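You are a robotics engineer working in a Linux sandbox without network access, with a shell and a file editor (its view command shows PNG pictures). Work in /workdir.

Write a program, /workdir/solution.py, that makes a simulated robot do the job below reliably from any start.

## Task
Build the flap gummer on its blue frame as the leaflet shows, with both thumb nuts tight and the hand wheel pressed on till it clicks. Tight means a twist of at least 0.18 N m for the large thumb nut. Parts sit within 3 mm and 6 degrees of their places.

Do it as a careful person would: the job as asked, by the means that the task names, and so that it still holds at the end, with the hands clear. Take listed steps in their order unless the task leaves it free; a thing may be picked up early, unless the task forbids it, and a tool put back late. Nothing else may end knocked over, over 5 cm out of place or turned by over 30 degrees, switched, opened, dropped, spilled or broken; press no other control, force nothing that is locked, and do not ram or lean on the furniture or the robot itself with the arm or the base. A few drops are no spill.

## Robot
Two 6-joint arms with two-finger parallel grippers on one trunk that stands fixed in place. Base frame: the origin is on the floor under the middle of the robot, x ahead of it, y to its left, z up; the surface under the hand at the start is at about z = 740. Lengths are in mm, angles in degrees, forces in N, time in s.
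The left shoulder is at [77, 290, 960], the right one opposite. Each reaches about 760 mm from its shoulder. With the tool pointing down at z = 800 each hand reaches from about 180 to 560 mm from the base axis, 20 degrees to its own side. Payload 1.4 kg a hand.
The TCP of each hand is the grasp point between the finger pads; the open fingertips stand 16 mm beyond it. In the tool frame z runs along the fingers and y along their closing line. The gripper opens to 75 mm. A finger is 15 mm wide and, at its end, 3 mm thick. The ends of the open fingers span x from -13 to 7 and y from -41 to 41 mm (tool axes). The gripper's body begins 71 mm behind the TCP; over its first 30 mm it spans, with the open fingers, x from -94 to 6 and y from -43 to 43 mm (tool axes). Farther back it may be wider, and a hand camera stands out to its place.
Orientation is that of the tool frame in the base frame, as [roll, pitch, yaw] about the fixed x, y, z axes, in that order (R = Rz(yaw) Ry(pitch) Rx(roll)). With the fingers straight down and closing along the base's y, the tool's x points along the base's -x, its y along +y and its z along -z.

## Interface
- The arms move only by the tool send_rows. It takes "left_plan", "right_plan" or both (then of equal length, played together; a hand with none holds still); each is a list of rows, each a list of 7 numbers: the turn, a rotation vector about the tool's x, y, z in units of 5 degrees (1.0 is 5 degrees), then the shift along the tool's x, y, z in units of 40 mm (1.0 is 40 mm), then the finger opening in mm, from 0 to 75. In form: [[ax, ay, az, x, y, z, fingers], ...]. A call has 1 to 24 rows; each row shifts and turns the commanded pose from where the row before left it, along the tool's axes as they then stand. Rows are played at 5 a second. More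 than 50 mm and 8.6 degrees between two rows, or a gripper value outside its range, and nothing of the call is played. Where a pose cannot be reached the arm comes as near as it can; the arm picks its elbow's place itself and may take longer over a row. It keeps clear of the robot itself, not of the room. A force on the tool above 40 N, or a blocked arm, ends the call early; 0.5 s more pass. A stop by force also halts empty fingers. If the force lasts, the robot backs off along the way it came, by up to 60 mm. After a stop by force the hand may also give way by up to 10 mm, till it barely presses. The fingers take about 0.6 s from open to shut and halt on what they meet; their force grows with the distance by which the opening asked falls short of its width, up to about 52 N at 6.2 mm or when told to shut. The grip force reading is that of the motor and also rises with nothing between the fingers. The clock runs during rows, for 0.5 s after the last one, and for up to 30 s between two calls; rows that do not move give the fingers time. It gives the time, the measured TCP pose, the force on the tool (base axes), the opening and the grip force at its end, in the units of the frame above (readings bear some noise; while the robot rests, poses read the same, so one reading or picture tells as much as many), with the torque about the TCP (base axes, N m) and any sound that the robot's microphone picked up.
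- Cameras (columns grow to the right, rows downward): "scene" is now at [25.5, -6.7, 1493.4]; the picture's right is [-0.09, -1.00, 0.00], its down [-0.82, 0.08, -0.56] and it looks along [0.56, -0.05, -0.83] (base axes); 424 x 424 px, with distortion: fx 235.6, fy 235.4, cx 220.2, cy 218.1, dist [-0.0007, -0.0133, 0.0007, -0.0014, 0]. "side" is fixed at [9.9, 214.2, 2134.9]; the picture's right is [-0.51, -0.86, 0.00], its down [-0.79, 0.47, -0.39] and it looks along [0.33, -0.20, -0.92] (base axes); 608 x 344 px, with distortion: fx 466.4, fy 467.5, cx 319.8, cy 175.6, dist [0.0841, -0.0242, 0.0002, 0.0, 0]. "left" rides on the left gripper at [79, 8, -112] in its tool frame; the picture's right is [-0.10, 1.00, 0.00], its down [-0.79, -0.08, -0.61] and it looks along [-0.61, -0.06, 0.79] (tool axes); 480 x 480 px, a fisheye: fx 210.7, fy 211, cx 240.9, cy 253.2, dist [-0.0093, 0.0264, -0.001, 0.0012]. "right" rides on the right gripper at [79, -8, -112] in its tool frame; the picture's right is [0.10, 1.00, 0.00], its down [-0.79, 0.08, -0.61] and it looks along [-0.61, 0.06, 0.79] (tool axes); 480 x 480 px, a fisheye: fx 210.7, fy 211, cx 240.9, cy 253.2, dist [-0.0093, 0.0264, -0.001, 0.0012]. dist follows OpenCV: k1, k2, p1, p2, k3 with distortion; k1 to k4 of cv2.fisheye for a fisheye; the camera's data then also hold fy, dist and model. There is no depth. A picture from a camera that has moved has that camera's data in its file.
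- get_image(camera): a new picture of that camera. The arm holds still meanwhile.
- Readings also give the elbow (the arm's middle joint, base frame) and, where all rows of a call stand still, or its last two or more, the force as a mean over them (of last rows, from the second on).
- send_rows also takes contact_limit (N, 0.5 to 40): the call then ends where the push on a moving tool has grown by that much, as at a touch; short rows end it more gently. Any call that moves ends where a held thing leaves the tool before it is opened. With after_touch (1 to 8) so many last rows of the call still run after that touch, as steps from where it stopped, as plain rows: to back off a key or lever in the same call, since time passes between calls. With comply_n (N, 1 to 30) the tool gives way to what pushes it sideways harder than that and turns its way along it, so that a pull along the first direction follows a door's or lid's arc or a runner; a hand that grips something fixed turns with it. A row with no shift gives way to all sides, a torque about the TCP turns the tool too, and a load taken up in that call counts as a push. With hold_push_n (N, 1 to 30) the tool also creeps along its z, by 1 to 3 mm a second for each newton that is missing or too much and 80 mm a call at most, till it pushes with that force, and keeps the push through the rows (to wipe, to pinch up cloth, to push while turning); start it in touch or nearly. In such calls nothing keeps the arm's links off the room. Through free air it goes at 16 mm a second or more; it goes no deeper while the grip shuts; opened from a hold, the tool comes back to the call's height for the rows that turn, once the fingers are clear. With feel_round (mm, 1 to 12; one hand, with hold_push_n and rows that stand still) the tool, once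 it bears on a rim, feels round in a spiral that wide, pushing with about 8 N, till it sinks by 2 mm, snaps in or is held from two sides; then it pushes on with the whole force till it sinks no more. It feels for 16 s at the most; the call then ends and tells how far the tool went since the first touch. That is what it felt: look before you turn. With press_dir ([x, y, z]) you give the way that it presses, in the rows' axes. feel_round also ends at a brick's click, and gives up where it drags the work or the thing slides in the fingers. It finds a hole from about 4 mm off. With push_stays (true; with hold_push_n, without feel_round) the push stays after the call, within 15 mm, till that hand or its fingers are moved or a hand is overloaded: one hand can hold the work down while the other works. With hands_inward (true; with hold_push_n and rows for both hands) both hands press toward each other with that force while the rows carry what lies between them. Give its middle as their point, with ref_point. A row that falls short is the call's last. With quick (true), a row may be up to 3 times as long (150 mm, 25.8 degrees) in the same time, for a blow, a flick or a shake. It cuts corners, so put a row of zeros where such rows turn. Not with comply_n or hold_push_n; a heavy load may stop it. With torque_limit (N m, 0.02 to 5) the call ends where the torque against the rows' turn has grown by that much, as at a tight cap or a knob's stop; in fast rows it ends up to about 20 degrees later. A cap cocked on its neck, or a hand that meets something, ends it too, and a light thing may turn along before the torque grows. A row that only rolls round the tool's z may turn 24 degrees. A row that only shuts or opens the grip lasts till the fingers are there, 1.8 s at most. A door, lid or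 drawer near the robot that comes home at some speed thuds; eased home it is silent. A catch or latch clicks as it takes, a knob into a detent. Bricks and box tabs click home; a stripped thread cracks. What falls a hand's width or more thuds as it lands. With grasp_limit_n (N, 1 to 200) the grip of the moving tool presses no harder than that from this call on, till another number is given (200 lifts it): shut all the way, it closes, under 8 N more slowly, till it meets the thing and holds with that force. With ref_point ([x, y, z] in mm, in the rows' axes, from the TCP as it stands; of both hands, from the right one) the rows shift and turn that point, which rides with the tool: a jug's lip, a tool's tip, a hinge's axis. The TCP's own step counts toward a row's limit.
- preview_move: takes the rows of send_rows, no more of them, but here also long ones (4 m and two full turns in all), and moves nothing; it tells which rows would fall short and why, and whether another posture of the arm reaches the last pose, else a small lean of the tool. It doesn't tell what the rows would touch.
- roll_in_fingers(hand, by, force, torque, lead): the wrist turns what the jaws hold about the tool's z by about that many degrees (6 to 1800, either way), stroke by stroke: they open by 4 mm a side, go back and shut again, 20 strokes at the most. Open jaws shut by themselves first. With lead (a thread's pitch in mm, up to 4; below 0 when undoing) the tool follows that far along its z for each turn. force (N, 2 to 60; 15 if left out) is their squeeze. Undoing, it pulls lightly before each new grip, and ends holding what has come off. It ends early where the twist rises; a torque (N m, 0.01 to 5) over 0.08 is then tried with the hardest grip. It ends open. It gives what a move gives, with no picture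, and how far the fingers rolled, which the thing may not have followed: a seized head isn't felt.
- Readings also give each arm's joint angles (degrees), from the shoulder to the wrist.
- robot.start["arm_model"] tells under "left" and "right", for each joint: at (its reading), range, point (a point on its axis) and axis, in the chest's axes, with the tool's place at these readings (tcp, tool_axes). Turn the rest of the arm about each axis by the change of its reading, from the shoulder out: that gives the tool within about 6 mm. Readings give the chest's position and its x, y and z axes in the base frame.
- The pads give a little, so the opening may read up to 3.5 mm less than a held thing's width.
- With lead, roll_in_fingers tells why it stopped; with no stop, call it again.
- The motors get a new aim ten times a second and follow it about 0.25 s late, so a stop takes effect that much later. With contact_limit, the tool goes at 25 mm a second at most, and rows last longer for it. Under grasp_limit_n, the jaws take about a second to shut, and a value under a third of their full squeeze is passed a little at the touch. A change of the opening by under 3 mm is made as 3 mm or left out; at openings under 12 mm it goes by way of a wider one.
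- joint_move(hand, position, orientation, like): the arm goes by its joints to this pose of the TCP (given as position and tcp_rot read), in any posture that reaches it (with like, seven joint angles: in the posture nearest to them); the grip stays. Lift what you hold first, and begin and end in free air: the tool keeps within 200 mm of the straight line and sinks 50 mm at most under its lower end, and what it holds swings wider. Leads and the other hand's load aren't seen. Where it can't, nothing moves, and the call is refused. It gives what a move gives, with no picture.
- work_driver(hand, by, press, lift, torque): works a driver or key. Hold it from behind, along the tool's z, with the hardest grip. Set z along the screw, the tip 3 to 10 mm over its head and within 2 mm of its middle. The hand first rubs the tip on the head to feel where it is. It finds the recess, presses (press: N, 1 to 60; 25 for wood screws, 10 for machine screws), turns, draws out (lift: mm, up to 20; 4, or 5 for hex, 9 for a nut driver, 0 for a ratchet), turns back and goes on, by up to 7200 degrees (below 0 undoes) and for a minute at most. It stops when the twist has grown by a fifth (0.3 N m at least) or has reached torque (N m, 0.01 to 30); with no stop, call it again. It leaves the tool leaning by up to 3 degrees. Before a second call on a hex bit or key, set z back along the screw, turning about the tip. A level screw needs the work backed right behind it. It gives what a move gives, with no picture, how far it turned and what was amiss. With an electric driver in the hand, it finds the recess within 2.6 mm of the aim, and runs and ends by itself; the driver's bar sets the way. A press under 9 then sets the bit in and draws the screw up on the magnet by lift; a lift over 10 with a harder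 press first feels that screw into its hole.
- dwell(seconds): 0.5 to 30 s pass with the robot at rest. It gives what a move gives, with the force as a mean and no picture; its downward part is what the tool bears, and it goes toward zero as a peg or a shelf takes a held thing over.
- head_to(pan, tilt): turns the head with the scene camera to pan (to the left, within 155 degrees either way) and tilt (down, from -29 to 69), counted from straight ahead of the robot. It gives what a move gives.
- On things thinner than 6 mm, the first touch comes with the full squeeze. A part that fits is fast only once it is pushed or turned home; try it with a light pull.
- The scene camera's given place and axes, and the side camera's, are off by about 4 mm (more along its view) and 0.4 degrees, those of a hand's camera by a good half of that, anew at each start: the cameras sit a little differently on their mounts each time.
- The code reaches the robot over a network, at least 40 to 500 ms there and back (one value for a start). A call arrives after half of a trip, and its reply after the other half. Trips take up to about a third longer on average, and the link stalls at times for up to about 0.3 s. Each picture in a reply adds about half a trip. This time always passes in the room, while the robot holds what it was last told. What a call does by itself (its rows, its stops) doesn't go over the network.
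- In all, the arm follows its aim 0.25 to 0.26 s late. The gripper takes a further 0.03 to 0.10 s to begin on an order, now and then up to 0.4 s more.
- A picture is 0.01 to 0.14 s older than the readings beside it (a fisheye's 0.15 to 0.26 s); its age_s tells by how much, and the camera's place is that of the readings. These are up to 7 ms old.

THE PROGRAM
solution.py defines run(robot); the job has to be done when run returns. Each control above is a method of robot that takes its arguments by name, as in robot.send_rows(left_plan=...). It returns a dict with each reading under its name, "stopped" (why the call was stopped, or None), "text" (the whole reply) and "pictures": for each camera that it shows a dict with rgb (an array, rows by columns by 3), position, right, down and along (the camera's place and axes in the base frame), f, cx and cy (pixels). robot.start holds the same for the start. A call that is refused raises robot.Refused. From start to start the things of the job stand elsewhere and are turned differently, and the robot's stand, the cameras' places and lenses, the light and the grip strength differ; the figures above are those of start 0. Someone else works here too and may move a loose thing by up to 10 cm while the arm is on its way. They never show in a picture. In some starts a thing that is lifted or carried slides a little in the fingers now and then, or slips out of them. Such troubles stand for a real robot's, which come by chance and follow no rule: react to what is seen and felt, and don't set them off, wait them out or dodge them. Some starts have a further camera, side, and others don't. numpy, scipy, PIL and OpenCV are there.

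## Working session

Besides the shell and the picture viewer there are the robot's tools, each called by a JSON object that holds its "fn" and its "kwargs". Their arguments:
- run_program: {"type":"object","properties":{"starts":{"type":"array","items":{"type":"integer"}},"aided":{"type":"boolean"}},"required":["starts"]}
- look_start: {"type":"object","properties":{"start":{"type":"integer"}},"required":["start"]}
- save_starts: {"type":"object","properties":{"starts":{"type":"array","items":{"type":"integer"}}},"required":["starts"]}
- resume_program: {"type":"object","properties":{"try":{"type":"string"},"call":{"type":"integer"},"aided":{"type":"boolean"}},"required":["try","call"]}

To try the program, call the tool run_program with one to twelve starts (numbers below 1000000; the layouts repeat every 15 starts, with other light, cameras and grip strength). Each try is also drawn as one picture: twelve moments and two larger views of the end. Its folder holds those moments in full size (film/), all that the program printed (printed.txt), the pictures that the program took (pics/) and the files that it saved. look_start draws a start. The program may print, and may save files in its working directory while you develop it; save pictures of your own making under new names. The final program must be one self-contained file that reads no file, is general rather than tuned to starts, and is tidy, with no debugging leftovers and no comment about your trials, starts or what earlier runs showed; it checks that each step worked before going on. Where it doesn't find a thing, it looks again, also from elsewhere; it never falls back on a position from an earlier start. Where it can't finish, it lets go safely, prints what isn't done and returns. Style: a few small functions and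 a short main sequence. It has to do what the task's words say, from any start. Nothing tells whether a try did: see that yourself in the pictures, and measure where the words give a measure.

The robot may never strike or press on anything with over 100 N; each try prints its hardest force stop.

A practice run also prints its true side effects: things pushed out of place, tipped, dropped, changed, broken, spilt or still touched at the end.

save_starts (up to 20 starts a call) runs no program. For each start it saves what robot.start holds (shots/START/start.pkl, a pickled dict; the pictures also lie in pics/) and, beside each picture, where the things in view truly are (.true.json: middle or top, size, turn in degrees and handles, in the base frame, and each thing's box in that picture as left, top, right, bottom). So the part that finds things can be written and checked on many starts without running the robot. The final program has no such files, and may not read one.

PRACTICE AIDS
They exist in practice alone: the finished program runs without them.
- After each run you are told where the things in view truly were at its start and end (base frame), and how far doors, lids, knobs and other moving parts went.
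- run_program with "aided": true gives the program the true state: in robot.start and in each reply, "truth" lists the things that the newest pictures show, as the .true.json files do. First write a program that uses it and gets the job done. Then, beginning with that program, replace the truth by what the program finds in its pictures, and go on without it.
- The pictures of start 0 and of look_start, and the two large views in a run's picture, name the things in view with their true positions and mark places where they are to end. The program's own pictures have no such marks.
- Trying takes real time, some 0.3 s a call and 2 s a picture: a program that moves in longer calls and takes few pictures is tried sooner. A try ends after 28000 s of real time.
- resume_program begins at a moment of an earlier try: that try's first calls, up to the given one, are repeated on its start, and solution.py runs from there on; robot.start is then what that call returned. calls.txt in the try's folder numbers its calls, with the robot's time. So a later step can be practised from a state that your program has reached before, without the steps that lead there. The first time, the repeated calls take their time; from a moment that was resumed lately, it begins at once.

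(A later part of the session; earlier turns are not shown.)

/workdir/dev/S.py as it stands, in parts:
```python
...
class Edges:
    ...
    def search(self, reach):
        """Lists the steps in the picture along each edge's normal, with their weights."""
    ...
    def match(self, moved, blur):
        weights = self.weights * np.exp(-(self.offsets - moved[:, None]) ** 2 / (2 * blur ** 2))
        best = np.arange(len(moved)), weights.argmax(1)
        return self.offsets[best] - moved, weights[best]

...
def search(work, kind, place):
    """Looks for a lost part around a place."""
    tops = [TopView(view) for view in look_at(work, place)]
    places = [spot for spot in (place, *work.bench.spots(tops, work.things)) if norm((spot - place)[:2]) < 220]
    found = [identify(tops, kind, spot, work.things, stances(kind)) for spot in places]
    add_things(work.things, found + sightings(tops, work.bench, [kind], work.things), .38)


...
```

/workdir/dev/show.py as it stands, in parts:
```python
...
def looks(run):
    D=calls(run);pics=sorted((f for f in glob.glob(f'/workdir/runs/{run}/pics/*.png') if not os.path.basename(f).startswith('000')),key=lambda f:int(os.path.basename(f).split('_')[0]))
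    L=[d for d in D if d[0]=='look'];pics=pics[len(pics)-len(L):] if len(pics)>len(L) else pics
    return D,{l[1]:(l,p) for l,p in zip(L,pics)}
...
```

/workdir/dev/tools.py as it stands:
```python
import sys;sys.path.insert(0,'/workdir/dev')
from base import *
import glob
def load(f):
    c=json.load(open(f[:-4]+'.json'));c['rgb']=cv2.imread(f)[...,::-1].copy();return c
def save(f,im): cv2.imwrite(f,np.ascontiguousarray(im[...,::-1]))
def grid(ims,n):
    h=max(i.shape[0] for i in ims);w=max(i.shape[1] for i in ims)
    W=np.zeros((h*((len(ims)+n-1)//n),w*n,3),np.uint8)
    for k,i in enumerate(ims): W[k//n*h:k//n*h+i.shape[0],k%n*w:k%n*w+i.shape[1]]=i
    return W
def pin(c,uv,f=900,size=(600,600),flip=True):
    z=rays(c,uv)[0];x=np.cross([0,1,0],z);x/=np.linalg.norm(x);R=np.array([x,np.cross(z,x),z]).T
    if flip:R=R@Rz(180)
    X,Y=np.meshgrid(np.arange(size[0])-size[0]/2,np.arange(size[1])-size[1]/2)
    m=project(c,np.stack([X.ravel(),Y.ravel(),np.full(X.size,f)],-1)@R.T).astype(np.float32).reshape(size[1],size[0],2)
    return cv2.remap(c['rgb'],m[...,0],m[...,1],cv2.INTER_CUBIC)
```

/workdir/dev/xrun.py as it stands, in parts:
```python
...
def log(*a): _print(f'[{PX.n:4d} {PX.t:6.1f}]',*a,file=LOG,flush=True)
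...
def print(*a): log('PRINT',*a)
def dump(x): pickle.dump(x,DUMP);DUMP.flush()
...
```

```bash
cd /workdir && cat src/f_planning.py src/j_fasten.py src/k_main.py
```

```text
# ---------------------------------------------------------------- planning

Grasp = collections.namedtuple("Grasp", "tool width length cost")
Leg = collections.namedtuple("Leg", "hand grasp opening source target")
PAD = shift(2, 0, -9)


def clearance(points, things):
    """How far each set of points keeps from the things and the robot's mount, which count as solid down to the bench."""
    gaps = np.full(points.shape[:-1], 25.0)
    for thing in [*things, Thing("mount", on_bench(0, 0, 0))]:
        shape, where, corners = thing.shape, thing.pose, thing.corners
        near = ((points > corners.min(0) - [25, 25, 200]) & (points < corners.max(0) + 25)).all(-1)
        if near.any():
            normals = shape.normals @ where[:3, :3].T
            offsets = shape.offsets + normals @ where[:3, 3] + 1e3 * (normals[:, 2] < -.3)
            outside = points[near].astype(np.float32) @ normals.T.astype(np.float32) - offsets.astype(np.float32)
            gaps[near] = np.minimum(gaps[near], np.maximum.reduceat(outside, shape.first, 1).min(1))
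    return gaps.min(-1)


@functools.lru_cache
def grasps(kind):
    """The ways to hold a part: the tool's pose in the part's axes, and how far from their pads the fingers still
    flank it. Those at 45 degrees also suit a fallen part."""
    found, tip, size = [], finger(1, 0)[0].corners, SHAPES[kind].high
    flips = (0, 180) if KINDS[kind].period == 360 else (0,)
    tilts = (*range(-50, 51, 10), -45, 45, 53, 56, 59, *([-135, 135] if kind == "block" else []))
    for axis, width, height, lowest, reach, across in KINDS[kind].grips:
        half = size[int(axis == "x")]
        for flip, tilt in itertools.product(flips, tilts):
            offs = {-reach: 5, reach: 5, 0: 0} | ({3 - half: 12} if tilt >= 50 and "roller" not in kind else {})
            for off, cost in offs.items():
                tool = pose(about("y", -tilt) @ DOWN, (off, across, height)) @ PAD
                x, _, z = carry(tool, tip).T
                beyond = max(0, (x * np.sign(tilt)).max() - half + .5) * np.sign(tilt) * (tilt % 90 == 45)
                raised = max(0, lowest - z.min()) if abs(tilt) < 90 else min(0, size[2] - .5 - z.max())
                tool = shift(-beyond, 0, raised) @ tool
                x, _, z = carry(tool, finger_points(0)).T
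                length = np.abs(x[z < size[2] + 2].clip(-half, half) - off).max()
                if length < half or not across:
                    tool = pose(about("z", flip + 90 * (axis == "x"))) @ tool
                    found.append(Grasp(tool, width, length, cost + across / 10))
    return found


def strain(hand, tools, rise):
    """How awkward it is for an arm to take these poses and to rise straight up from them."""
    tilts = np.degrees(np.arccos(-tools[..., 2, 2].clip(-1, 1)))
    costs, able = np.full(tilts.shape, np.inf), tilts < 62
    margins = np.minimum(hand.margin(tools[able]), hand.margin(shift(z=rise) @ tools[able]))
    stretch = np.maximum(-46 - hand.joints_for(tools[able])[..., 2], 0)
    costs[able] = np.where(margins > 1.5, 8 * np.exp(-np.abs(margins) / 8) + stretch / 2, np.inf)
    return costs + (tilts / 40) ** 2


def yielding(hand, tool, force):
    """How far the command has to lead the tool for it to exert a force, as a cost; too long a lead stops the arm."""
    joints = hand.joints_for(tool)
    led = joints + hand.give(joints, tool[:3, 3], force)
    lead = norm((hand.tool_at(led) - tool)[:3, 3])
    return lead / 15 if lead < 120 and (led > LOWEST).all() and (led < HIGHEST).all() else np.inf


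def crowding(hand, tool, gap, things, least):
    """How near the hand comes to the things and the bench at this pose, as a cost."""
    hull = hand.hull(hand.joints_for(tool), gap)
    heights = hull[:, 2] - BENCH
    room = min(clearance(hull, things), np.where(norm(hull - tool[:3, 3]) < 60, 10 * heights + 20, heights - 1).min())
    return 5 * np.exp(-room / 3) if room > least else np.inf


def unlucky(work, tools):
    """A cost for poses like those of earlier mishaps."""
    alikes = [(np.abs((tools - tool)[..., :2, :]) < [.3, .3, .3, 40]).all((-1, -2)) for tool in work.mishaps]
    return 4 * sum(alikes, np.zeros(tools.shape[:-2]))


class Station:
    """Places at which a part may rest, with what it costs to have each hand and grasp there. The fingers open by
    play on each side. A part that really lies askew to a place is turned into it as they shut."""

    def __init__(self, work, kind, places, things, rise=30, play=8, least=2, really=None):
        self.hands, self.grasps, self.things, self.least = work.hands, grasps(kind), things, least
        self.poses = np.reshape(places, (-1, 1, 4, 4)) @ symmetries(kind)
        self.tools = self.poses[:, :, None] @ np.array([grasp.tool for grasp in self.grasps])
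        widths, lengths = np.transpose([(grasp.width, grasp.length) for grasp in self.grasps])
        extra, pads = 0, self.tools @ inv(PAD)
        if really is not None:
            back = (really @ inv(places))[:, None, None]
            askew, off = np.arccos(back[..., 0, 0].clip(-1, 1)), norm((back @ pads - pads)[..., :2, 3])
            widths = widths / np.cos(askew) + 2 * lengths * np.tan(askew) + 2 * off
            extra = np.where((widths < 68) & (off < 8), 25 * askew + off, np.inf)
        self.openings = np.broadcast_to(np.minimum(widths + 2 * play, 75), self.tools.shape[:3])
        self.costs = np.array([strain(hand, self.tools, rise) for hand in self.hands]) + extra + unlucky(work, self.tools)
        self.checked = np.zeros(self.costs.shape, bool)

    def best(self):
        """The cost for each place and each pair of hand and grasp."""
        return np.hstack(self.costs.min(2))

    def check(self, place, pair):
        """Gives the part's best pose for this pair, the opening, and whether the cost already included the crowding."""
        side, grasp = divmod(pair, len(self.grasps))
        at = side, place, self.costs[side, place, :, grasp].argmin(), grasp
        known, self.checked[at] = self.checked[at], True
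        if not known:
            self.costs[at] += crowding(self.hands[side], self.tools[at[1:]], self.openings[at[1:]], self.things, self.least)
        return self.poses[at[1:3]], self.openings[at[1:]], known


def route(*stations):
    """The cheapest way of a part through these stations, as its cost and its legs."""
    hands, ways = stations[0].hands, stations[0].grasps
    price = np.tile([grasp.cost for grasp in ways], len(hands)) + 8
    for _ in range(800):
        totals, choices = np.zeros(1), []
        for here, there in zip(stations, stations[1:]):
            holding = totals[:, None] + here.best() + price
            arriving = holding.min(0) + there.best()
            totals = arriving.min(1)
            choices.insert(0, (here, there, holding.argmin(0), arriving.argmin(1)))
        if not np.isfinite(totals.min()):
            break
        place, legs, sure = totals.argmin(), [], True
        for here, there, origins, pairs in choices:
            pair, (side, grasp) = pairs[place], divmod(pairs[place], len(ways))
            (target, _, a), (source, opening, b) = there.check(place, pair), here.check(origins[pair], pair)
            place, sure = origins[pair], sure and a and b
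            legs.insert(0, Leg(hands[side], ways[grasp], opening, source, target))
        if sure:
            return totals.min(), legs
    return np.inf, []


def start_station(work, part):
    """Where a part lies, also as turned about its middle or, if it is long, about an end."""
    yaws = [] if "roller" in part.kind or not KINDS[part.kind].period else [-15, 15, -30, 30, -42, 42]
    pivots = carry(part.pose, [(x, 0, 0) for x in (0, -75, 75) if abs(x) < part.shape.high[0]])
    places = [pose(about("z", yaw), pivot) @ shift(*-pivot) @ part.pose for yaw in yaws for pivot in pivots]
    return Station(work, part.kind, np.array([part.pose, *places]), work.besides(part), really=part.pose)


def seat_station(work, kind, where, things):
    """A part's seat. It is best seen from above and in the usual grip; a nut needs room to turn, the wheel a firm push."""
    rise = max(KINDS[kind].gates, default=0) + 12 + BENCH - where[2, 3]
    station = Station(work, kind, where, things, max(rise, 25), 3, -2)
    if kind == "nut":
        arcs = np.cumprod([np.roll(station.costs < 9, i, 2) for i in range(14)], 0).sum(0) + .01
        station.costs += 20 / arcs + 200 / arcs.max((2, 3), keepdims=True) - 220 / 14
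    sight = station.tools[..., :3, :3] @ (inv(PAD) - work.hands[0].mount)[:3, 3]
    slant = norm(sight[..., :2]) / np.maximum(-sight[..., 2], 1)
    station.costs += 8 * np.clip(slant - .7, 0, 3) if kind in SMALL else 3 * np.clip(slant - 1.5, 0, 3) * (kind != "wheel")
    station.costs += [0 if grasp.width == KINDS[kind].grips[0].width else 10 if kind in SMALL else np.inf for grasp in station.grasps]
    for at in np.argwhere(np.isfinite(station.costs)) if kind == "wheel" else ():
        station.costs[tuple(at)] += yielding(work.hands[at[0]], station.tools[tuple(at[1:])], -28 * where[:3, 2])
    return station


def free_station(work, part, ways):
    """Free places on the bench at which a part may be set down in these stances."""
    bench, shape, places = work.bench, part.shape, []
    room = bench.room([*work.reserved, *(thing.corners for thing in work.besides(part))])
    reach = np.min([norm(bench.places - hand.shoulder[:2]) for hand in work.hands], 0)
    merit = np.where(room > 20 + shape.high[:2].min(), np.minimum(room - shape.radius, 45) - np.abs(reach - 390) / 6, -np.inf)
    while len(places) < 36 and merit.max() > -150:
        places.append(bench.places.reshape(-1, 2)[merit.argmax()])
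        merit[norm(bench.places - places[-1]) < 50] = -np.inf
    poses = [on_bench(*place, yaw) @ shift(z=-carry(way, shape.corners)[:, 2].min()) @ way
             for place in places for way in ways for yaw in range(0, KINDS[part.kind].period or 1, 30)]
    poses = [where for where in poses if bench.at(room, carry(where, shape.points[::5])).min() > 20]
    return Station(work, part.kind, poses or [on_bench(2000, 0, 0)], work.besides(part))


def plan(work, part, goal, direct=True):
    """The cost and the legs that take a part to its goal, straight or by way of free places."""
    source = start_station(work, part)
    routes = [route(source, goal) if direct else (np.inf, [])]
    if routes[0][0] > 21 and "roller" not in part.kind:
        upright = free_station(work, part, stances(part.kind)[:1])
        first = free_station(work, part, stances(part.kind)[1:3]) if part.pose[2, 2] < -.5 else upright
        routes += [route(source, first, goal)]
        routes += [route(source, first, upright, goal)] if routes[1][0] > 36 else []
    return min(routes, key=lambda item: item[0])


# ---------------------------------------------------------------- thumb nuts and hand wheel

# The twist, in N m, that counts as tight: well over what is asked, since the joints' friction is in the reading.
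TIGHT = .36


def sweep(hand, axis, tool):
    """The tool's poses in a clockwise turn about the z axis of a pose, as far as the arm follows."""
    tools = axis @ pose(about("z", -np.arange(0, 240, 5))) @ inv(axis) @ tool
    return tools[:max(2, np.argmin(np.r_[strain(hand, tools, 5) < 9, False]))]


def longest_sweep(hand, axis):
    """The longest turn with the fingers around a nut; a slight tilt keeps the wrist over the stud."""
    sweeps = [(sweep(hand, axis, axis @ pose(about("z", yaw) @ about("y", -tilt) @ DOWN, 6 * UP) @ PAD), tilt)
              for yaw in range(0, 360, 5) for tilt in (0, 6, 12, 20, 30)]
    return max(sweeps, key=lambda item: len(item[0]) - abs(item[1] - 12) / 4)[0]


def twist(hand, tools):
    """Turns what the fingers hold, pressing lightly. Gives the torque at the end."""
    hand.lead = hand.give(hand.joints, tools[0, :3, 3], -4 * UP)
    hand.glide(hand.joints_for(tools[1:]), 1.25, False)
    hand.lead = np.zeros(6)
    return hand.reply[hand.name + "_wrist_torque"][2]


def tighten(hand, tools):
    """Turns the nut with a firm grip, a little at a time, till it is tight or the stroke ends."""
    hand.grip(0)
    return any(twist(hand, tools[first:first + 13]) > TIGHT for first in range(0, len(tools) - 1, 12))


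def screw_on(work, hand, seat):
    """Sets the held nut on its stud and turns it, stroke by stroke, till it is tight."""
    nut, frame, gate = hand.held, work.frame, KINDS["nut"].gates[0]
    arrive(work, hand, shift(z=gate + 30 - seat[2, 3]) @ seat)
    with contextlib.suppress(Trouble):
        enter(work, hand, seat, gate, 1.9)
        twist(hand, sweep(hand, pose(place=nut.place), hand.pose))
    if hand.gripping and work.in_frame(nut)[2] > gate - 1.5:
        raise Trouble("the nut does not go on its stud")
    let_go(work, hand, frame, 30 * UP)
    stroke, height = inv(frame.pose) @ longest_sweep(hand, frame.pose @ seat), 6.5
    travel(work, hand, shift(z=35) @ frame.pose @ stroke[0])
    see_frame(work, hand.look(), 10)
    hand.opening = 45
    lower(hand, frame.pose @ stroke[0])
    for _ in range(1400 // len(stroke)):
        off = see_mounted(work, hand.look(), nut, seat, (height, 0, 3, 7))
        if off is None:
            raise Trouble("the nut is not on its stud")
        height, tools = off[5], frame.pose @ stroke
        hand.settle(tools[0], nut.place, np.array([2, 2, 4, 1.2, 1.2, 2]), tries=2)
        if height > 3:
            hand.grip(0, 20)
            twist(hand, tools)
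        elif tighten(hand, tools):
            return release(hand)
        hand.grip(45)
        hand.glide(hand.joints_for(tools[norm(hand.joints_for(tools) - hand.joints).argmin()::-1]), 1.25)
        hand.jump(hand.aim)
    raise Unfinished("the nut does not get tight")


def push_home(hand, goal, way):
    """Pushes what the fingers hold along a direction, harder and harder, till it snaps in."""
    start, hand.heard = pose(goal[:3, :3], hand.pose[:3, 3]), ""
    for force in range(4, 33, 4):
        hand.lead = hand.give(hand.joints, hand.held.place, force * way)
        hand.move(shift(*way * ((hand.pose - start)[:3, 3] @ way + 2)) @ start, .1, False)
        if "snap" in hand.heard or "click" in hand.heard:
            return True
    return False


def feel_height(work, hand, seat):
    """Lets the held wheel's hub down on the shaft's end, which tells how high it truly is."""
    wheel, resting = hand.held, shift(6, 0, 12.2) @ seat
    lower(hand, holding(hand, work.frame.pose @ shift(z=15) @ resting))
    line_up(work, hand, resting, True)
    for _ in range(4):
        before = wheel.place[2]
        hand.dip(wheel.place, 10)
        if before - wheel.place[2] < 4.5:
            return along_sight(wheel, hand.eye, resting[2, 3] - work.in_frame(wheel)[2])
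    raise Trouble("the wheel's hub does not meet the shaft")


def thread(work, hand, seat):
    """Rubs the held wheel's hub up and down the shaft's end; tells whether it slid over it."""
    wheel, frame = hand.held, work.frame
    for out, rise in ((19, 18), (18, 0)):
        lower(hand, holding(hand, frame.pose @ shift(out, 0, rise) @ seat))
    hand.settle(holding(hand, frame.pose @ shift(17) @ seat), wheel.place, np.array([1.5, 1.5, 1.5, .6, .6, .6]))
    for aside, rise in ((0, 0), (0, 0), (0, 5), (0, -5), (0, 8), (0, -8), (2, 7), (-2, -7), (-2, 7), (2, -7), (0, 0)):
        hand.lead = hand.give(hand.joints, wheel.place, -3 * frame.pose[:3, 0])
        out = work.in_frame(wheel)[0] - seat[0, 3]
        hand.move(holding(hand, frame.pose @ shift(min(out - 2, 13), aside, rise) @ seat), .06, False)
        if (off := work.in_frame(wheel) - seat[:3, 3])[0] < 9:
            return norm(off[1:]) < 5
    return False


def press_on(work, hand, seat):
    """Slides the held hand wheel on to the roller's shaft and presses till it clicks."""
    frame = work.frame
    arrive(work, hand, shift(25, 0, 35) @ seat)
    for _ in range(4):
        with contextlib.suppress(Trouble):
            feel_height(work, hand, seat)
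            if thread(work, hand, seat) and push_home(hand, holding(hand, frame.pose @ seat), -frame.pose[:3, 0]):
                return let_go(work, hand, frame, frame.pose[:3, :3] @ [30, 0, 30])
        if not hand.gripping:
            break
        hand.lead = np.zeros(6)
        for rise in (work.in_frame(hand.held)[2] - seat[2, 3], 30):
            lower(hand, holding(hand, frame.pose @ shift(22, 0, rise) @ seat), False)
    raise Trouble("the hand wheel does not click")


# ---------------------------------------------------------------- the job

TRIES = 14


def recover(work, part, trouble, leg=None):
    """After a mishap: puts a part that is still held back where it came from, or else looks for it."""
    print(f"Trying again, since {trouble}.")
    hand, place = min(work.hands, key=lambda hand: hand.pose[2, 3]), part.place
    hand.lead = np.zeros(6)
    work.mishaps.append(hand.pose)
    if hand.held and hand.gripping:
        with contextlib.suppress(Trouble):
            hand.move(shift(z=max(0, BENCH + 150 - part.corners[:, 2].min())) @ hand.pose, .5, False)
            return set_down(work, hand, leg.source, True)
    work.forget(part)
    release(hand)
    search(work, part.kind, place)


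def take_along(work, part, legs):
    """Takes a part along the first of its legs, to a free place or to its seat; tells whether it got there."""
    leg = legs[0]
    seat = inv(work.frame.pose) @ leg.target
    try:
        if not pick(work, part, leg):
            return False
        if len(legs) > 1:
            set_down(work, leg.hand, leg.target)
        else:
            {"nut": screw_on, "wheel": press_on}.get(part.kind, mount)(work, leg.hand, seat)
        return True
    except Trouble as trouble:
        recover(work, part, trouble, leg)
        return False


def set_aside(work, part, site):
    """Moves a part to a free place from which it is easily mounted once the frame stands at this site."""
    for _ in range(3):
        legs = plan(work, part, seat_station(work, part.kind, site @ dict(STEPS)[part.kind], []), False)[1]
        if not legs or take_along(work, part, legs) or part not in work.things:
            return


def advance(work, kind, seat, attempt):
    """Brings the handiest part of a kind one move nearer to its seat; tells whether it is mounted."""
    plans = [(*plan(work, part, seat_station(work, kind, work.frame.pose @ seat, work.besides(part))), part)
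             for part in work.loose if part.kind == kind]
    if not plans:
        return take_stock(work, kind)
    _, legs, part = min(plans, key=lambda item: item[0])
    far = min(norm((hand.shoulder - part.place)[:2]) for hand in work.hands) > 600 and "roller" not in kind
    if far and route(*[start_station(work, part)] * 2)[0] > (30 if kind in ("cap", "nut", "trough") and attempt < 3 else 70):
        try:
            return draw_nearer(work, part)
        except Trouble as trouble:
            return recover(work, part, trouble)
    if not legs:
        raise Unfinished(f"the {kind} cannot be brought to its place")
    return take_along(work, part, legs) and len(legs) == 1


def deliver(work, kind, seat):
    for attempt in range(TRIES):
        with contextlib.suppress(Trouble):
            if advance(work, kind, seat, attempt):
                return
    raise Unfinished(f"the {kind} could not be fitted")


def withdraw(work, hand):
    """Sets down what the hand still holds, and takes it out of the way."""
    with contextlib.suppress(Trouble):
        if hand.held:
            set_down(work, hand, levelled(hand.held.kind, hand.held.pose), True)
        hand.opening = 75
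        park(work, hand)


def run(robot):
    work, steps = Work(robot), list(STEPS)
    try:
        take_stock(work, "brass roller")
        bring_frame(work)
        while steps:
            deliver(work, *steps[0])
            del steps[0]
    except (Trouble, Unfinished, robot.Refused) as reason:
        print(f"Stopping, since {reason}. Not fitted: {', '.join(kind for kind, _ in steps)}.")
    for hand in sorted(work.hands, key=lambda hand: hand.pose[2, 3]):
        withdraw(work, hand)
```

```bash
cd /workdir && cp -r src src_023 && cat dev/xrun.py dev/x9.py && cat dev/replay.py dev/entries.py dev/dips.py | head -150
```

```text
# ======== development wrapper: logging, checkpoints, resume
import pickle,os,time,glob,sys,traceback
np.set_printoptions(precision=1,suppress=True,linewidth=200)
START=int(os.getcwd().split('start')[-1].split('_')[0])
class Proxy:
    def __init__(s,robot): s.r,s.start,s.Refused,s.n,s.t=robot,robot.start,robot.Refused,0,robot.start['time']
    def __getattr__(s,name):
        def call(**k):
            if s.t>HARD: raise SystemError('time limit')
            try: r=getattr(s.r,name)(**k)
            except s.Refused as e: log('   REFUSED',name,e);s.n+=1;raise
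            s.n+=1;s.t=r.get('time',s.t)
            extra=[l for l in r['text'].split('\n') if not l.startswith(('time','left_','right_','chest','head','right joints','left joints','left camera','right camera','stops so far')) and name!='get_image']
            if extra: log('   !',name,' | '.join(extra)[:400])
            if r.get('truth') and name=='get_image': s.truth=r['truth']
            dump(('call',s.n,name,{a:b for a,b in k.items()},{a:b for a,b in r.items() if a not in('pictures','truth','text')}))
            return r
        return call
LOG=open('log.txt','w');DUMP=open('dump.pkl','wb');PX=None;GO_ON=False;HARD=3300
def log(*a): _print(f'[{PX.n:4d} {PX.t:6.1f}]',*a,file=LOG,flush=True)
_print=print
def print(*a): log('PRINT',*a)
def dump(x): pickle.dump(x,DUMP);DUMP.flush()
def logged(name,show=lambda r,*a,**k:''):
    f=globals()[name]
    def g(*a,**k):
        t0=time.process_time()
        try: r=f(*a,**k)
        except Trouble as e: log(name,'TROUBLE',e);raise
        t0=time.process_time()-t0
        log(name,show(r,*a,**k),f'cpu{t0:.0f}' if t0>5 else '');return r
    globals()[name]=g
NM={'gummer frame':'frame','bearing block':'block','brass gumming roller':'brass roller','red pressure roller':'red roller','paste trough':'trough','wiper bar':'wiper','feed table':'table','guide fence':'fence','cap plate':'cap','rubber buffer':'buffer','large thumb nut':'nut','hand wheel':'wheel'}
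def true_rel(kind,where):
    T=getattr(PX,'truth',None)
    if not isinstance(T,list): return ''
    F=[t for t in T if NM.get(t['name'])=='frame'];c=[t for t in T if NM.get(t['name'])==kind and norm(t['centre']-where[:3,3])<50]
    if not F or not c: return ''
    t=min(c,key=lambda t:norm(t['centre']-where[:3,3]));p=carry(inv(on_bench(*F[0]['centre'][:2],F[0]['yaw'])@shift(0,-.85)),t['centre'])[0]
    return f"TRUE {p[:2]} foot {t['foot_top_z'][0]-740:.0f} tilt {t['tilt']}"
_track=track
def track(work,view,thing,spread,reach=0,guess=None):
    before=thing.pose;f=_track(work,view,thing,spread,reach,guess);h=view.hand
    rel=inv(work.frame.pose)@f.pose
    log('   fit',thing.kind,'%.2f'%f.share,'moved',difference(before,f.pose),('in frame',np.r_[rotvec(alike(thing.kind,rel,np.eye(4))),rel[:3,3]]) if thing.on else 'z %.1f'%(f.pose[2,3]-740),true_rel(thing.kind,f.pose) if thing.on else '')
    dump(('fit',PX.n,h.name,view.joints,h.gap,h.offsets,h.mount,thing.kind,before,f.pose,f.share,np.array(spread),[(t.kind,t.pose) for t in work.besides(thing)]));return f
_look=Hand.look
def look(h):
    v=_look(h);dump(('look',PX.n,h.name,v.joints,h.gap,h.offsets,h.mount));return v
Hand.look=look
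_settle=Hand.settle
def settle(h,goal,place,spread,dip=False,tries=6):
    n=PX.n;_settle(h,goal,place,spread,dip,tries);here=carry(h.pose@inv(goal),place)[0];e=np.r_[rotvec(goal@inv(h.pose)),place-here]
    if dip: J=h.slopes(h.joints,here)[1];e=e-J*e[5]/J[5]
    log('   settle',PX.n-n,'calls, left',e)
Hand.settle=settle
_dip=Hand.dip
def dip(h,place,depth):
    z=h.pose[2,3];_dip(h,place,depth);log('   dip %.1f went %.1f'%(depth,z-h.pose[2,3]),'F',h.reply[h.name+'_force'])
Hand.dip=dip
_grip=Hand.grip
def grip(h,o,s=FIRM): _grip(h,o,s);log('   grip %.0f/%.0f'%(o,s),'->',h.gap,h.reply[h.name+'_grip_force'],'z %.1f'%(h.pose[2,3]-740),'F',h.reply[h.name+'_force'])
Hand.grip=grip
_glide=Hand.glide
def glide(h,path,*a):
    _glide(h,path,*a)
    if h.lead.any(): log('   push lead',h.lead,'short',path[-1]-h.joints,'off',difference(h.tool_at(path[-1]),h.pose),'gap',h.gap,'F',h.reply[h.name+'_force'],h.reply[h.name+'_wrist_torque']) if not(h.held and h.held.kind=='wheel') else log('   rub',W.in_frame(h.held),'F',h.reply[h.name+'_force']@W.frame.pose[:3,:3])
Hand.glide=glide
def yawof(p): return np.r_[p[:2,3],np.degrees(np.arctan2(p[1,0],p[0,0]))].round()
def showleg(l): return f"{l.hand.name[0]} w{l.grasp.width} t{np.degrees(np.arccos(-l.grasp.tool[2,2])):.0f} c{l.grasp.cost:.0f} {l.source[:2,3].round()}>{l.target[:2,3].round()} q{l.hand.joints_for(l.target@l.grasp.tool).round()}"
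logged('plan',lambda r,w,p,*a:f'{p.kind} {r[0]:.1f} '+' || '.join(map(showleg,r[1])))
logged('lower',lambda r,h,g,*a:f'off {difference(g,h.pose)}')
logged('choose_tow',lambda r,w:f'{yawof(r.path[0])} > {yawof(r.path[-1])} n {len(r.strokes)} cost {r.cost:.0f} way {[p.kind for p in in_the_way(w,r.path)]}')
_pull=pull
def pull(w,pin,path):
    h,t=tow_hold(w,pin,path) or (None,None)
    if h: log('PULL',h.name,'pin',pin[:3,3],'by',((path[-1]-path[0])@pin)[:2,3],'z',t[:3,2]*57,'y',t[:3,1]*57,'q',h.joints_for(t))
    _pull(w,pin,path);log('PULLED',yawof(path[0]),'want',yawof(path[-1]),'got',yawof(w.frame.pose),'pin off',((w.frame.pose-path[-1])@pin)[:2,3])
_along=along_sight
def along_sight(part,eye,rise): log('   along sight %.1f'%rise);_along(part,eye,rise)
_twist=twist
def twist(h,tools):
    r=_twist(h,tools);log('   twist %.2f'%r,'arc',5*len(tools)-5,'short',h.joints_for(tools[-1])-h.joints,'T',[round(x,2) for x in h.reply[h.name+'_wrist_torque']],'gap',h.gap,h.reply[h.name+'_grip_force']);return r
logged('identify',lambda r,t,k,p,*a:f'{k} {p[:2].round()} {r[0]:.2f}')
def things_(r,w,*a):
    dump(('world',PX.n,[(t.kind,t.pose,t.on is w.frame) for t in w.things],w.bench.__dict__,[(h.offsets,h.mount) for h in w.hands]))
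    return f'{len(w.things)} missing {[k for k in KINDS if missing(w.things,k)]} offsets {w.hands[0].offsets} {w.hands[1].offsets}'
logged('survey',things_);logged('search',things_)
for n_ in('set_down','mount','enter','drag','take_pin','recover','press_on','screw_on','draw_nearer','feel_height'): logged(n_)
for n_ in('see_mounted','pick','sink','thread','tighten','push_home'): logged(n_,lambda r,*a:r)
def checkpoint(work,tag):
    r=[h.robot for h in work.hands]
    state=dict(hands=[{k:v for k,v in h.__dict__.items() if k not in('held','reply','robot')} for h in work.hands],tag=tag,n=PX.n,bench=work.bench and work.bench.__dict__,
               things=[(t.kind,t.local,None if t.on is None else 'frame' if t.on is work.frame else t.on.name) for t in work.things],
               more={k:v for k,v in work.__dict__.items() if k not in('hands','things','frame','bench')})
    import gzip;pickle.dump(state,gzip.open(f'/workdir/data/ck/{START}_{PX.t:.1f}.pkl','wb',1));log('CHECKPOINT',tag)
def restore(robot):
    import gzip;st=pickle.load(gzip.open(max((f for f in glob.glob(f'/workdir/data/ck/{START}_*.pkl') if -.1<PX.t-float(f.split('_')[-1][:-4])<.9),key=os.path.getmtime),'rb'))
    w=Work.__new__(Work);w.hands=[];w.things=[];w.mishaps=[];w.lost=[];w.tours=1;w.__dict__.update(st['more']);PX.n=st['n'];w.bench=Bench.__new__(Bench);w.bench.__dict__=st['bench']
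    for d in st['hands']:
        h=Hand.__new__(Hand);h.__dict__.update(d);h.robot=robot;h.held=None;h.reply=robot.start;w.hands.append(h)
    for k,local,on in st['things']:
        t=Thing(k,local);w.things.append(t);w.frame=w.things[0]
        if on: t.on=w.frame if on=='frame' else w.hands[on=='right']
        if on and on!='frame': t.on.held=t
    return w,st['tag']
def begin(robot):
    global PX
    PX=Proxy(robot)
    if PX.t>0: return restore(PX)
    return Work(PX),None
def stages(robot,steps,limit=1e9):
    """steps: list of 'survey','frame' or indices of STEPS"""
    global W
    work,tag=begin(robot);W=work;todo=steps[steps.index(tag):] if tag is not None else steps
    try:
        for step in todo:
            if PX.t>limit: break
            if step!='survey': checkpoint(work,step)
            if step=='survey': take_stock(work,'brass roller')
            elif step=='frame': bring_frame(work)
            elif callable(globals().get(step)): globals()[step](work)
            else:
                try: deliver(work,*STEPS[step])
                except (Trouble,Unfinished) as e:
                    if not GO_ON: raise
                    log('GAVE UP',step,e);_print('GAVE UP',step,e)
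        else: checkpoint(work,'end');log('ALL DONE')
    except Exception as e: log('END',traceback.format_exc()[-600:] if not isinstance(e,(Trouble,Unfinished)) else e);_print('END',repr(e)[:200])
    return work
def run(robot):
    global GO_ON,TRIES,HARD
    GO_ON,TRIES,HARD=True,7,2500
    work=stages(robot,['survey','frame',*range(18)])
    HARD=1e9
    for hand in sorted(work.hands,key=lambda hand:hand.pose[2,3]): withdraw(work,hand)
# reconstruct aims and joints from a run's dump
from off import *
def calls(run):
    f=open(f'/workdir/runs/{run}/dump.pkl','rb');D=[]
    while 1:
        try:D.append(pickle.load(f))
        except EOFError:break
    return D
def joints(r,name):
    h=Hand.__new__(Hand);h.name=name;h.side=1 if name=='left' else -1;h.heard='';h.read({**r,'text':''});return h.joints
def trace(run,name):
    side=1 if name=='left' else -1;cmd=None;out=[]
    for d in calls(run):
        if d[0]!='call' or d[2]=='get_image': continue
        _,n,fn,k,r=d;aims=[]
        if fn=='joint_move' and k['hand']==name:
            cmd=pose(Rotation.from_euler('xyz',k['orientation'],degrees=True).as_matrix(),k['position']);aims=[inverse(side,cmd)]
        elif fn=='send_rows' and name+'_plan' in k and cmd is not None:
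            for row in k[name+'_plan']:
                cmd=cmd@nudge(np.array(row[:6])*[5,5,5,40,40,40]);aims.append(inverse(side,cmd))
        if aims: out.append((n,fn,np.array(aims),joints(r,name),r))
    return out
if __name__=='__main__':
    import sys
    T=trace(sys.argv[1],sys.argv[2]);lo,hi=int(sys.argv[3]),int(sys.argv[4])
    for (_,_,_,q0,_),(n,fn,A,q,r) in zip(T,T[1:]):
        if lo<=n<=hi: print(f'{n:4d} {len(A):2d} lead',(A[-2]-q0) if len(A)>1 else '','moved',q-q0,'rest',A[-1]-q)
import re,sys,glob,collections
R=collections.defaultdict(list)
for f in sorted(glob.glob(f'/workdir/runs/{sys.argv[1]}_*/log.txt')):
    s=f.split('/')[-2][9:];seq=[];on=False;corr=0
    for l in open(f):
        if l[0]!='[': continue
        n=int(l[1:5]);t=l[14:].strip()
        if t.startswith('pick True'): on=True;seq=[];corr=0;n0=n
        if m:=re.match(r'plan (\w+)',t): kind=m[1];on=False
        if m:=re.match(r'fit (\w+).*in frame',t): kind=m[1]
        if not on: continue
        if m:=re.match(r'dip ([-\d.]+) went ([-\d.]+)',t): seq.append('%.1f'%(float(m[1])-12-float(m[2])-corr))
        if m:=re.match(r'along sight ([-\d.]+)',t): corr+=float(m[1])
        if t.startswith('enter'): seq.append('X' if 'TROUBLE' in t else '|')
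        if t.startswith(('mount','screw_on')): R[kind].append(f'{s}:{n0} '+' '.join(seq)+(' FAIL' if 'TROUBLE' in t else ''));on=False
for k,v in R.items():
    print('==',k)
    if k in ('block',): v=[x for x in v if len(x.split())>3]
    print('; '.join(v))
# where each entering dip ended, by the encoders: dips.py RUN kind
from replay import *
import sys,re
np.set_printoptions(precision=1,suppress=True,linewidth=200)
for run in sorted(glob.glob(f'/workdir/runs/{sys.argv[1]}*')):
    run=run.split('/')[-1];D=calls(run);C={d[1]:d for d in D if d[0]=='call'};F=[d for d in D if d[0]=='fit']
    on=False
    for l in open(f'/workdir/runs/{run}/log.txt'):
        if l[0]!='[': continue
        n=int(l[1:5]);t=l[14:].strip()
        if t.startswith('pick True'): on=True
        if t.startswith(('plan','mount','screw')): on=False
        m=re.match(r'dip ([-\d.]+) went ([-\d.]+)',t)
        if not(m and on): continue
        nl=max(d[1] for d in F if d[1]<=n);fs=[d for d in F if d[1]==nl];part=[d for d in fs if d[7]!='frame'];fr=[d for d in fs if d[7]=='frame']
        if not part or not fr or part[0][7] not in sys.argv[2].split(','): continue
        p=max(part,key=lambda d:d[10]*(1.5 if d is part[0] else 1));f=max(fr,key=lambda d:d[10])
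        h=fake(p[2],p[6]);h.offsets=p[5];h.joints=p[3];local=inv(h.pose)@p[9];h.heard=''
        def at(k):
            k=k-(C[k][2]=='get_image');r=dict(C[k][4]);r['text']='';h.read(r);return inv(f[9])@h.pose@local,h.joints
        (a,qa),(b,qb)=at(n-1),at(n);seats=[s for k,s in STEPS if k==p[7]];s=min(seats,key=lambda s:norm((s-b)[:2,3]))
        sl=h.slopes(qa,(f[9]@a)[:3,3])[1,3:]@f[9][:3,:3];dz=(b-a)[2,3];plan=(a-s)[:3,3]+sl/sl[2]*dz
        print(run[9:],n,p[7],'z %.0f>%.1f'%(a[2,3],b[2,3]),'planned',plan[:2],'got',(b-s)[:2,3],'dq',(qb-qa).round(2),'yaw %.1f'%rotvec(alike(p[7],b,s))[2])
```

```bash
cd /workdir && grep -n "trough" runs/023_start58/log.txt | cut -c1-200 | head -60; cat dev/off.py dev/show.py
```

```text
98:[ 243  488.8] choose_tow [505.   4.  62.] > [397.  53.  83.] n 2 cost 10 way ['trough'] cpu6
99:[ 243  488.8] plan trough 23.0 r w50 t53 c0 [420. 277.]>[ 372. -652.] q[-58.  44.  21. -98.  43.  46.] || r w50 t20 c0 [ 372. -652.]>[382.  55.] q[ 49.  48.  -8. -57.  11.  33.] 
100:[ 246  521.0]    fit trough 0.58 moved [ 0.  -1.8 -0.6  7.5 -2.8  5.5] z 5.5 
101:[ 248  524.0]    fit trough 0.45 moved [-0.5  0.7 -0.2  0.3 -0.3  1.7] z 7.2 
105:[ 257  546.1]    fit trough 0.45 moved [-0.3 -0.2 -0.9  3.4  0.2 -2.7] ('in frame', array([   0.6,    0. ,  -63. , -637.5, -186.7,   22. ])) TRUE [-634.7 -183. ] foot 15 tilt 2
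264:[ 419  898.1] plan trough 9.6 r w50 t10 c0 [ 377. -654.]>[384.  39.] q[ 49.  54. -20. -43.   5.  30.] 
265:[ 425  912.6]    fit trough 0.61 moved [ 0.3 -1.2  0.4 -5.2  2.  -0.6] z -0.6 
266:[ 427  915.5]    fit trough 0.56 moved [ 0.4  0.8  0.2  0.7 -0.3  0.3] z -0.4 
270:[ 434  931.8]    fit trough 0.48 moved [-0.1  0.4 -0.1 -1.9 -0.5  0.4] ('in frame', array([  0.1,   0.6,   0.2,  -0.9,  16.7, 138.1])) TRUE [ 0.3 18.1] foot 136 tilt 2
273:[ 436  934.6]    fit trough 0.51 moved [-0.3  0.  -0.  -0.  -0.1  0.1] ('in frame', array([ -0.2,   0.2,   0.2,   0.2,  17.6, 115.3])) TRUE [-1.7 17.8] foot 118 tilt 0
279:[ 441  943.3]    fit trough 0.50 moved [-0.1  0.1 -0.1 -0.8  0.4  2.9] ('in frame', array([ 0. ,  0.2,  0.1, -0.5, 17.9, 86.2])) TRUE [-1.7 17.8] foot 88 tilt 0
282:[ 445  948.4]    fit trough 0.39 moved [-0.5 -0.7  0.3  1.  -0.3 -1.8] ('in frame', array([-0.9, -1.5,  0.4,  3.9, 13.3, 85.7])) TRUE [ 1.9 14.3] foot 87 tilt 1
283:[ 445  948.4]    fit trough 0.34 moved [-0.1 -2.3  0.5  1.4 -0.2 -1.2] ('in frame', array([-0.6, -3.1,  0.5, -0.7, 13.4, 86.2])) TRUE [ 1.9 14.3] foot 87 tilt 1
284:[ 445  948.4]    fit trough 0.43 moved [-0.4  1.3  0.1 -1.1 -0.  -0.9] ('in frame', array([-0.9,  0.5,  0.1,  6.8, 13.5, 86.6])) TRUE [ 1.9 14.3] foot 87 tilt 1
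285:[ 445  948.4]    fit trough 0.40 moved [-0.3 -1.1  0.4 -0.1 -0.2  3.2] ('in frame', array([-0.7, -1.9,  0.4,  2.8, 13.3, 85.6])) TRUE [ 1.9 14.3] foot 87 tilt 1
286:[ 445  948.4]    fit trough 0.43 moved [-0.3  0.3  0.1 -0.2  0.  -5. ] ('in frame', array([-0.8, -0.5,  0.2,  2.6, 13.6, 87.4])) TRUE [ 1.9 14.3] foot 87 tilt 1
287:[ 445  948.4]    fit trough 0.33 moved [ 1.   0.2  0.5 -1.4 -0.2  4.4] ('in frame', array([  0.5, -12.6,   0.6,   3. ,  13.5,  91.2])) TRUE [ 1.9 14.3] foot 87 tilt 1
288:[ 445  948.4]    fit trough 0.39 moved [-0.2 -9.6 -0.2  6.4 -0.  -0.9] ('in frame', array([-0.6,  1.6, -0. ,  6.6, 13.5, 86. ])) TRUE [ 1.9 14.3] foot 87 tilt 1
294:[ 452  961.8]    fit trough 0.16 moved [ 0.7 -1.4 -0.9 -0.6 -1.2  2.7] ('in frame', array([ 0.3, -2.2, -1.1,  2.5, 12.1, 40.6])) TRUE [ 0.8 15.1] foot 24 tilt 15
295:[ 452  961.8]    fit trough 0.19 moved [ 1.   8.  -0.7 -4.7 -0.8  4.5] ('in frame', array([ 0.7,  7.3, -0.9, -6.7, 12.5, 42.2])) TRUE [ 0.8 15.1] foot 24 tilt 15
296:[ 452  961.8]    fit trough 0.20 moved [ 0.6  1.  -0.9 -1.8 -1.1  3.4] ('in frame', array([ 0.2,  0.2, -1.1,  6.2, 12.2, 41.3])) TRUE [ 0.8 15.1] foot 24 tilt 15
297:[ 452  961.8]    fit trough 0.15 moved [ 0.1  2.  -1.3 -1.6  0.1  1.6] ('in frame', array([-0.2,  1.2, -1.6,  1.5, 13.3, 34.4])) TRUE [ 0.8 15.1] foot 24 tilt 15
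298:[ 452  961.8]    fit trough 0.17 moved [ 0.8 -0.1  1.1 -2.   0.2  0.5] ('in frame', array([ 0.4, -0.8,  0.9,  1. , 13.5, 43.3])) TRUE [ 0.8 15.1] foot 24 tilt 15
299:[ 452  961.8]    fit trough 0.22 moved [ 0.2 -0.6 -1.8  3.1 -0.6  0.5] ('in frame', array([ -0.1, -13.3,  -2.1,   8.8,  12.7,  39. ])) TRUE [ 0.8 15.1] foot 24 tilt 15
300:[ 452  961.8]    fit trough 0.43 moved [ 0.1  3.4 -0.4 -1.5  0.5  2.7] ('in frame', array([-0.3, 14.6, -0.5, -0.7, 13.8, 41.4])) TRUE [ 0.8 15.1] foot 24 tilt 15
314:[ 459  978.2]    fit trough 0.43 moved [ 0.5 -6.6 -0.1  1.   0.2 -1.4] ('in frame', array([  -3.6,   -6. ,  -78. , -682.1, -113.4,   25.8])) TRUE [-681.5 -101. ] foot 7 tilt 9
315:[ 459  978.2]    fit trough 0.42 moved [ 0.4 -6.4 -0.1  5.8  0.1 -1.4] ('in frame', array([  -3.6,   -5.8,  -77.9, -682.1, -113.2,   25.7])) TRUE [-681.5 -101. ] foot 7 tilt 9
316:[ 459  978.2]    fit trough 0.46 moved [ 0.5 -6.1 -0.1  4.8  0.1 -0.5] ('in frame', array([  -3.3,   -5.6,  -78. , -680.3, -122. ,   26.6])) TRUE [-681.5 -101. ] foot 7 tilt 9
317:[ 459  978.2]    fit trough 0.43 moved [ 0.3 -6.2  0.   0.8  0.3  3.2] ('in frame', array([  -3.5,   -5.6,  -77.8, -682. , -113.2,   25.4])) TRUE [-681.5 -101. ] foot 7 tilt 9
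318:[ 459  978.2]    fit trough 0.44 moved [ 0.2 -4.5 -0.5  7.4  0.3 -3.3] ('in frame', array([  -2.5,   -4.1,  -78.4, -680.7, -119.6,   28.8])) TRUE [-681.5 -101. ] foot 7 tilt 9
319:[ 459  978.2]    fit trough 0.47 moved [ 0.6  3.1  0.2 -0.5 -0.1 -1. ] ('in frame', array([  -5. ,   -8. ,  -77.8, -682.1, -114.5,   25.7])) TRUE [-681.5 -101. ] foot 7 tilt 9
320:[ 459  978.2]    fit trough 0.28 moved [-0.3 -3.1 -1.4  1.  -0.2 -0.9] ('in frame', array([   6.1,    7.7,  -78.9, -683. , -111.1,   26.9])) TRUE [-681.5 -101. ] foot 7 tilt 9
326:[ 465  991.8] plan trough 13.6 r w50 t10 c0 [ 376. -656.]>[385.  41.] q[ 49.  53. -19. -44.   5.  30.] 
327:[ 468  995.3]    fit trough 0.61 moved [ 0.4 -1.2 -0.2  2.2 -0.2 -1.2] z -1.2 
328:[ 470  998.2]    fit trough 0.55 moved [0.6 0.9 0.1 1.4 0.3 1. ] z -0.2 
332:[ 477 1014.6]    fit trough 0.50 moved [-0.1  1.5 -0.5 -3.9 -0.1  2.6] ('in frame', array([ -0.1,   1.6,  -0.2,  -4.3,  17.4, 142.5])) TRUE [-3.6 17.5] foot 142 tilt 1
335:[ 480 1019.5]    fit trough 0.49 moved [-0.1 -1.1  0.2  1.5 -0.4 -2.1] ('in frame', array([ -0. ,  -1. ,   0.3,   3.4,  17.4, 114.4])) TRUE [ 1.3 18.3] foot 116 tilt 1
338:[ 482 1021.4]    fit trough 0.51 moved [-0.1  0.   0.  -0.  -0.  -0. ] ('in frame', array([ -1.1,  -0.8,   0.1,   0.7,  14.8, 114.4])) TRUE [-0.4 16. ] foot 117 tilt 1
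344:[ 486 1028.5]    fit trough 0.49 moved [ 0.2 -1.7 -0.2 -0.   0.5 -4. ] ('in frame', array([ 0.5, -1.9,  0. ,  1.4, 17.5, 79.7])) TRUE [-0.7 18. ] foot 78 tilt 2
347:[ 489 1032.0]    fit trough 0.47 moved [ 0.1 -0.   0.1  0.1  0.2 -0.2] ('in frame', array([-0.6, -1.4,  0.2,  0.2, 15.7, 79. ])) TRUE [-1.4 15.8] foot 78 tilt 2
353:[ 493 1040.4]    fit trough 0.54 moved [ 0.  -0.1  0.2 -0.8  0.2  0.2] ('in frame', array([-0.2, -0.2,  0.2, -0.6, 13.7, 37. ])) TRUE [-0.9 12.9] foot 37 tilt 1
356:[ 498 1047.1]    fit trough 0.49 moved [ 0.2 -0.2 -0.1 -0.5  0.   0.1] ('in frame', array([ 0.3, -1.8,  0. ,  2.8, 13.7, 37.6])) TRUE [ 3.1 13.5] foot 36 tilt 1
366:[ 504 1059.0]    fit trough 0.49 moved [ 2.5  0.6 -0.5  1.3  0.1  0.9] ('in frame', array([ 2.5,  0.6, -0.5,  1.3, 15.5, 23.9])) TRUE [ 0.8 15.1] foot 24 tilt 0
367:[ 504 1059.0]    fit trough 0.50 moved [-2.2  1.4 -0.5  0.7 -1.7 -3.3] ('in frame', array([-2.2,  1.4, -0.5,  0.7, 13.7, 25.7])) TRUE [ 0.8 15.1] foot 24 tilt 0
368:[ 504 1059.0]    fit trough 0.45 moved [ 3.9  2.9  0.2  0.7  0.4 -5.9] ('in frame', array([ 3.9,  2.9,  0.2,  0.7, 15.8, 29.1])) TRUE [ 0.8 15.1] foot 24 tilt 0
369:[ 504 1059.0]    fit trough 0.33 moved [ 3.2 -2.  -1.  -0.6 -0.2 -4.2] ('in frame', array([ 3.2, -2. , -1. , -0.6, 15.2, 38.8])) TRUE [ 0.8 15.1] foot 24 tilt 0
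370:[ 504 1059.0]    fit trough 0.25 moved [ 0.7  1.1 -1.7 -1.7 -1.5 -2.8] ('in frame', array([ 0.7,  1.1, -1.7, -1.7, 13.9, 50.2])) TRUE [ 0.8 15.1] foot 24 tilt 0
from S import *
import pickle,time,glob
from tools import save,grid
np.set_printoptions(precision=2,suppress=True,linewidth=200)
NM={'gummer frame':'frame','bearing block':'block','brass gumming roller':'brass roller','red pressure roller':'red roller','paste trough':'trough','wiper bar':'wiper','feed table':'table','guide fence':'fence','cap plate':'cap','rubber buffer':'buffer','large thumb nut':'nut','hand wheel':'wheel'}
def fake(name,mount):
    h=Hand.__new__(Hand);h.name=name;h.side=1 if name=='left' else -1;h.offsets=np.zeros(6);h.mount=mount;return h
def load(s):
    log,_,tr=pickle.load(open(f'/workdir/runs/007_start{s}/log.pkl','rb'));H={};V=[];th={}
    for e in log:
        h=H.setdefault(e['hand'],fake(e['hand'],e['mount']));h.joints,h.gap=e['q'],e['gap'];V.append(View(e['pic'],h));V[-1].raw=e['pic']['rgb']
        for t in e['truth']: th[(t['name'],round(t['centre'][0]/9),round(t['centre'][1]/9))]=t
    return H,V,[(NM.get(t['name'],t['name']),np.array(t['centre']),t['yaw']) for t in th.values()]
def overlay(view,items,zoom=1,crop=False,size=500):
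    im=(255*np.clip(view.rgb*view.white/255,0,1)**.7).astype(np.uint8);E=[]
    for shape,where,others in items:
        try: e=Edges(view,shape,where,others,1500)
        except Trouble: continue
        e.search(3);E.append((e.pixels,e.match(np.zeros(len(e.pixels)),1)[1]))
    lo=np.zeros(2,int)
    if crop and E:
        uv=np.vstack([e[0] for e in E]);lo=np.maximum(uv.min(0)-15,0).astype(int);hi=np.minimum(uv.max(0)+15,479).astype(int);im=im[lo[1]:hi[1],lo[0]:hi[0]];zoom=size/max(hi-lo)
    im=cv2.resize(im,None,fx=zoom,fy=zoom,interpolation=cv2.INTER_CUBIC)
    for uv,w in E:
        for p,k in zip((uv-lo+.5)*zoom-.5,w): cv2.circle(im,(int(p[0]*8),int(p[1]*8)),5,(0,255,0) if k>.2 else (255,0,255),-1,cv2.LINE_AA,3)
    return im[::-1,::-1]
# show.py RUN n... : overlays of the fits at these calls -> /tmp/o.png ; env C=0 no crop, K=kind
from replay import *
import sys,json,os
def looks(run):
    D=calls(run);pics=sorted((f for f in glob.glob(f'/workdir/runs/{run}/pics/*.png') if not os.path.basename(f).startswith('000')),key=lambda f:int(os.path.basename(f).split('_')[0]))
    L=[d for d in D if d[0]=='look'];pics=pics[len(pics)-len(L):] if len(pics)>len(L) else pics
    return D,{l[1]:(l,p) for l,p in zip(L,pics)}
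def mkview(l,p,H={}):
    c=json.load(open(p[:-4]+'.json'));c['rgb']=cv2.imread(p)[...,::-1];c.setdefault('f',c.get('fx'));h=fake(l[2],l[6]);h.joints,h.gap,h.offsets=l[3:6];return View(c,h)
if __name__=='__main__':
    D,L=looks(sys.argv[1]);ims=[];size=int(os.environ.get('S',480))
    for n in map(int,sys.argv[2:]):
        n=max(k for k in L if k<=n);v=mkview(*L[n]);F={d[7]:d for d in sorted((d for d in D if d[0]=='fit' and d[1]==n and d[7]==os.environ.get('K',d[7])),key=lambda d:d[10])}
        im=overlay(v,[(SHAPES[k],d[9],[Thing(*t) for t in d[12]]) for k,d in F.items()],size/480,os.environ.get('C','1')=='1',size).copy();cv2.putText(im,str(n),(5,20),0,.7,(255,255,0),2);ims.append(im)
    save('/tmp/o.png',grid(ims,int(os.environ.get('G',3))))
```

```bash
cd /workdir && cat dev/mk.sh py && cat > dev/heldset.py <<'EOF'
# collects the looks at held parts with the truth -> data/held_RUN.pkl
from show import *
import re,sys
out=[]
for run in sorted(glob.glob(f'/workdir/runs/{sys.argv[1]}_*')):
    run=run.split('/')[-1];D,L=looks(run);F=[d for d in D if d[0]=='fit'];seq=None;ev=[];done=set()
    for l in open(f'/workdir/runs/{run}/log.txt'):
        if l[0]!='[': continue
        n=int(l[1:5]);t=l[14:].strip()
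        if t.startswith('pick True'): seq=[];out.append((run,n,seq))
        if t.startswith(('plan','mount','screw','grip','set_down','press_on')) and seq: seq=None
        if seq is None: continue
        if m:=re.match(r'along sight ([-\d.]+)',t): seq.append(('rise',float(m[1])))
        if m:=re.match(r'dip ([-\d.]+) went ([-\d.]+)',t): seq.append(('dip',float(m[1]),float(m[2])))
        if t.startswith('fit') and 'in frame' in t and n not in done and n in L:
            done.add(n);fs=[d for d in F if d[1]==n];part=[d for d in fs if d[7]!='frame'];fr=[d for d in fs if d[7]=='frame']
            m=re.search(r'TRUE \[\s*([-\d.]+)\s+([-\d.]+)\s*\] foot ([-\d]+) tilt (\d+)',t)
            seq.append(('look',n,L[n],part,max(fr,key=lambda d:d[10])[9] if fr else None,[float(x) for x in m.groups()] if m else None))
out=[o for o in out if o[2]]
pickle.dump(out,open(f'/workdir/data/held_{sys.argv[1]}.pkl','wb'))
import collections
print(collections.Counter(o[2][0][3][0][7] for o in out if o[2][0][0]=='look'),sum(e[0]=='look' for o in out for e in o[2]))
EOF
./py dev/heldset.py 023; nproc; free -g | head -2
```

```text
#!/bin/bash
# usage: dev/mk.sh [extra files]  -> solution.py = src/*.py + extra
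cd /workdir; cat src/[a-y]_*.py "$@" > solution.py; cat src/[a-y]_*.py > dev/S.py; python3 -m py_compile solution.py
#!/bin/bash
OMP_NUM_THREADS=1 OPENBLAS_NUM_THREADS=1 PYTHONPATH=$PYTHONPATH:/workdir/dev exec python3 "$@"
Counter({'block': 66, 'buffer': 29, 'nut': 28, 'cap': 27, 'wiper': 20, 'trough': 16, 'brass roller': 11, 'red roller': 10, 'wheel': 8, 'fence': 6, 'table': 5}) 743
2
               total        used        free      shared  buff/cache   available
Mem:               3           0           3           0           0           3
```

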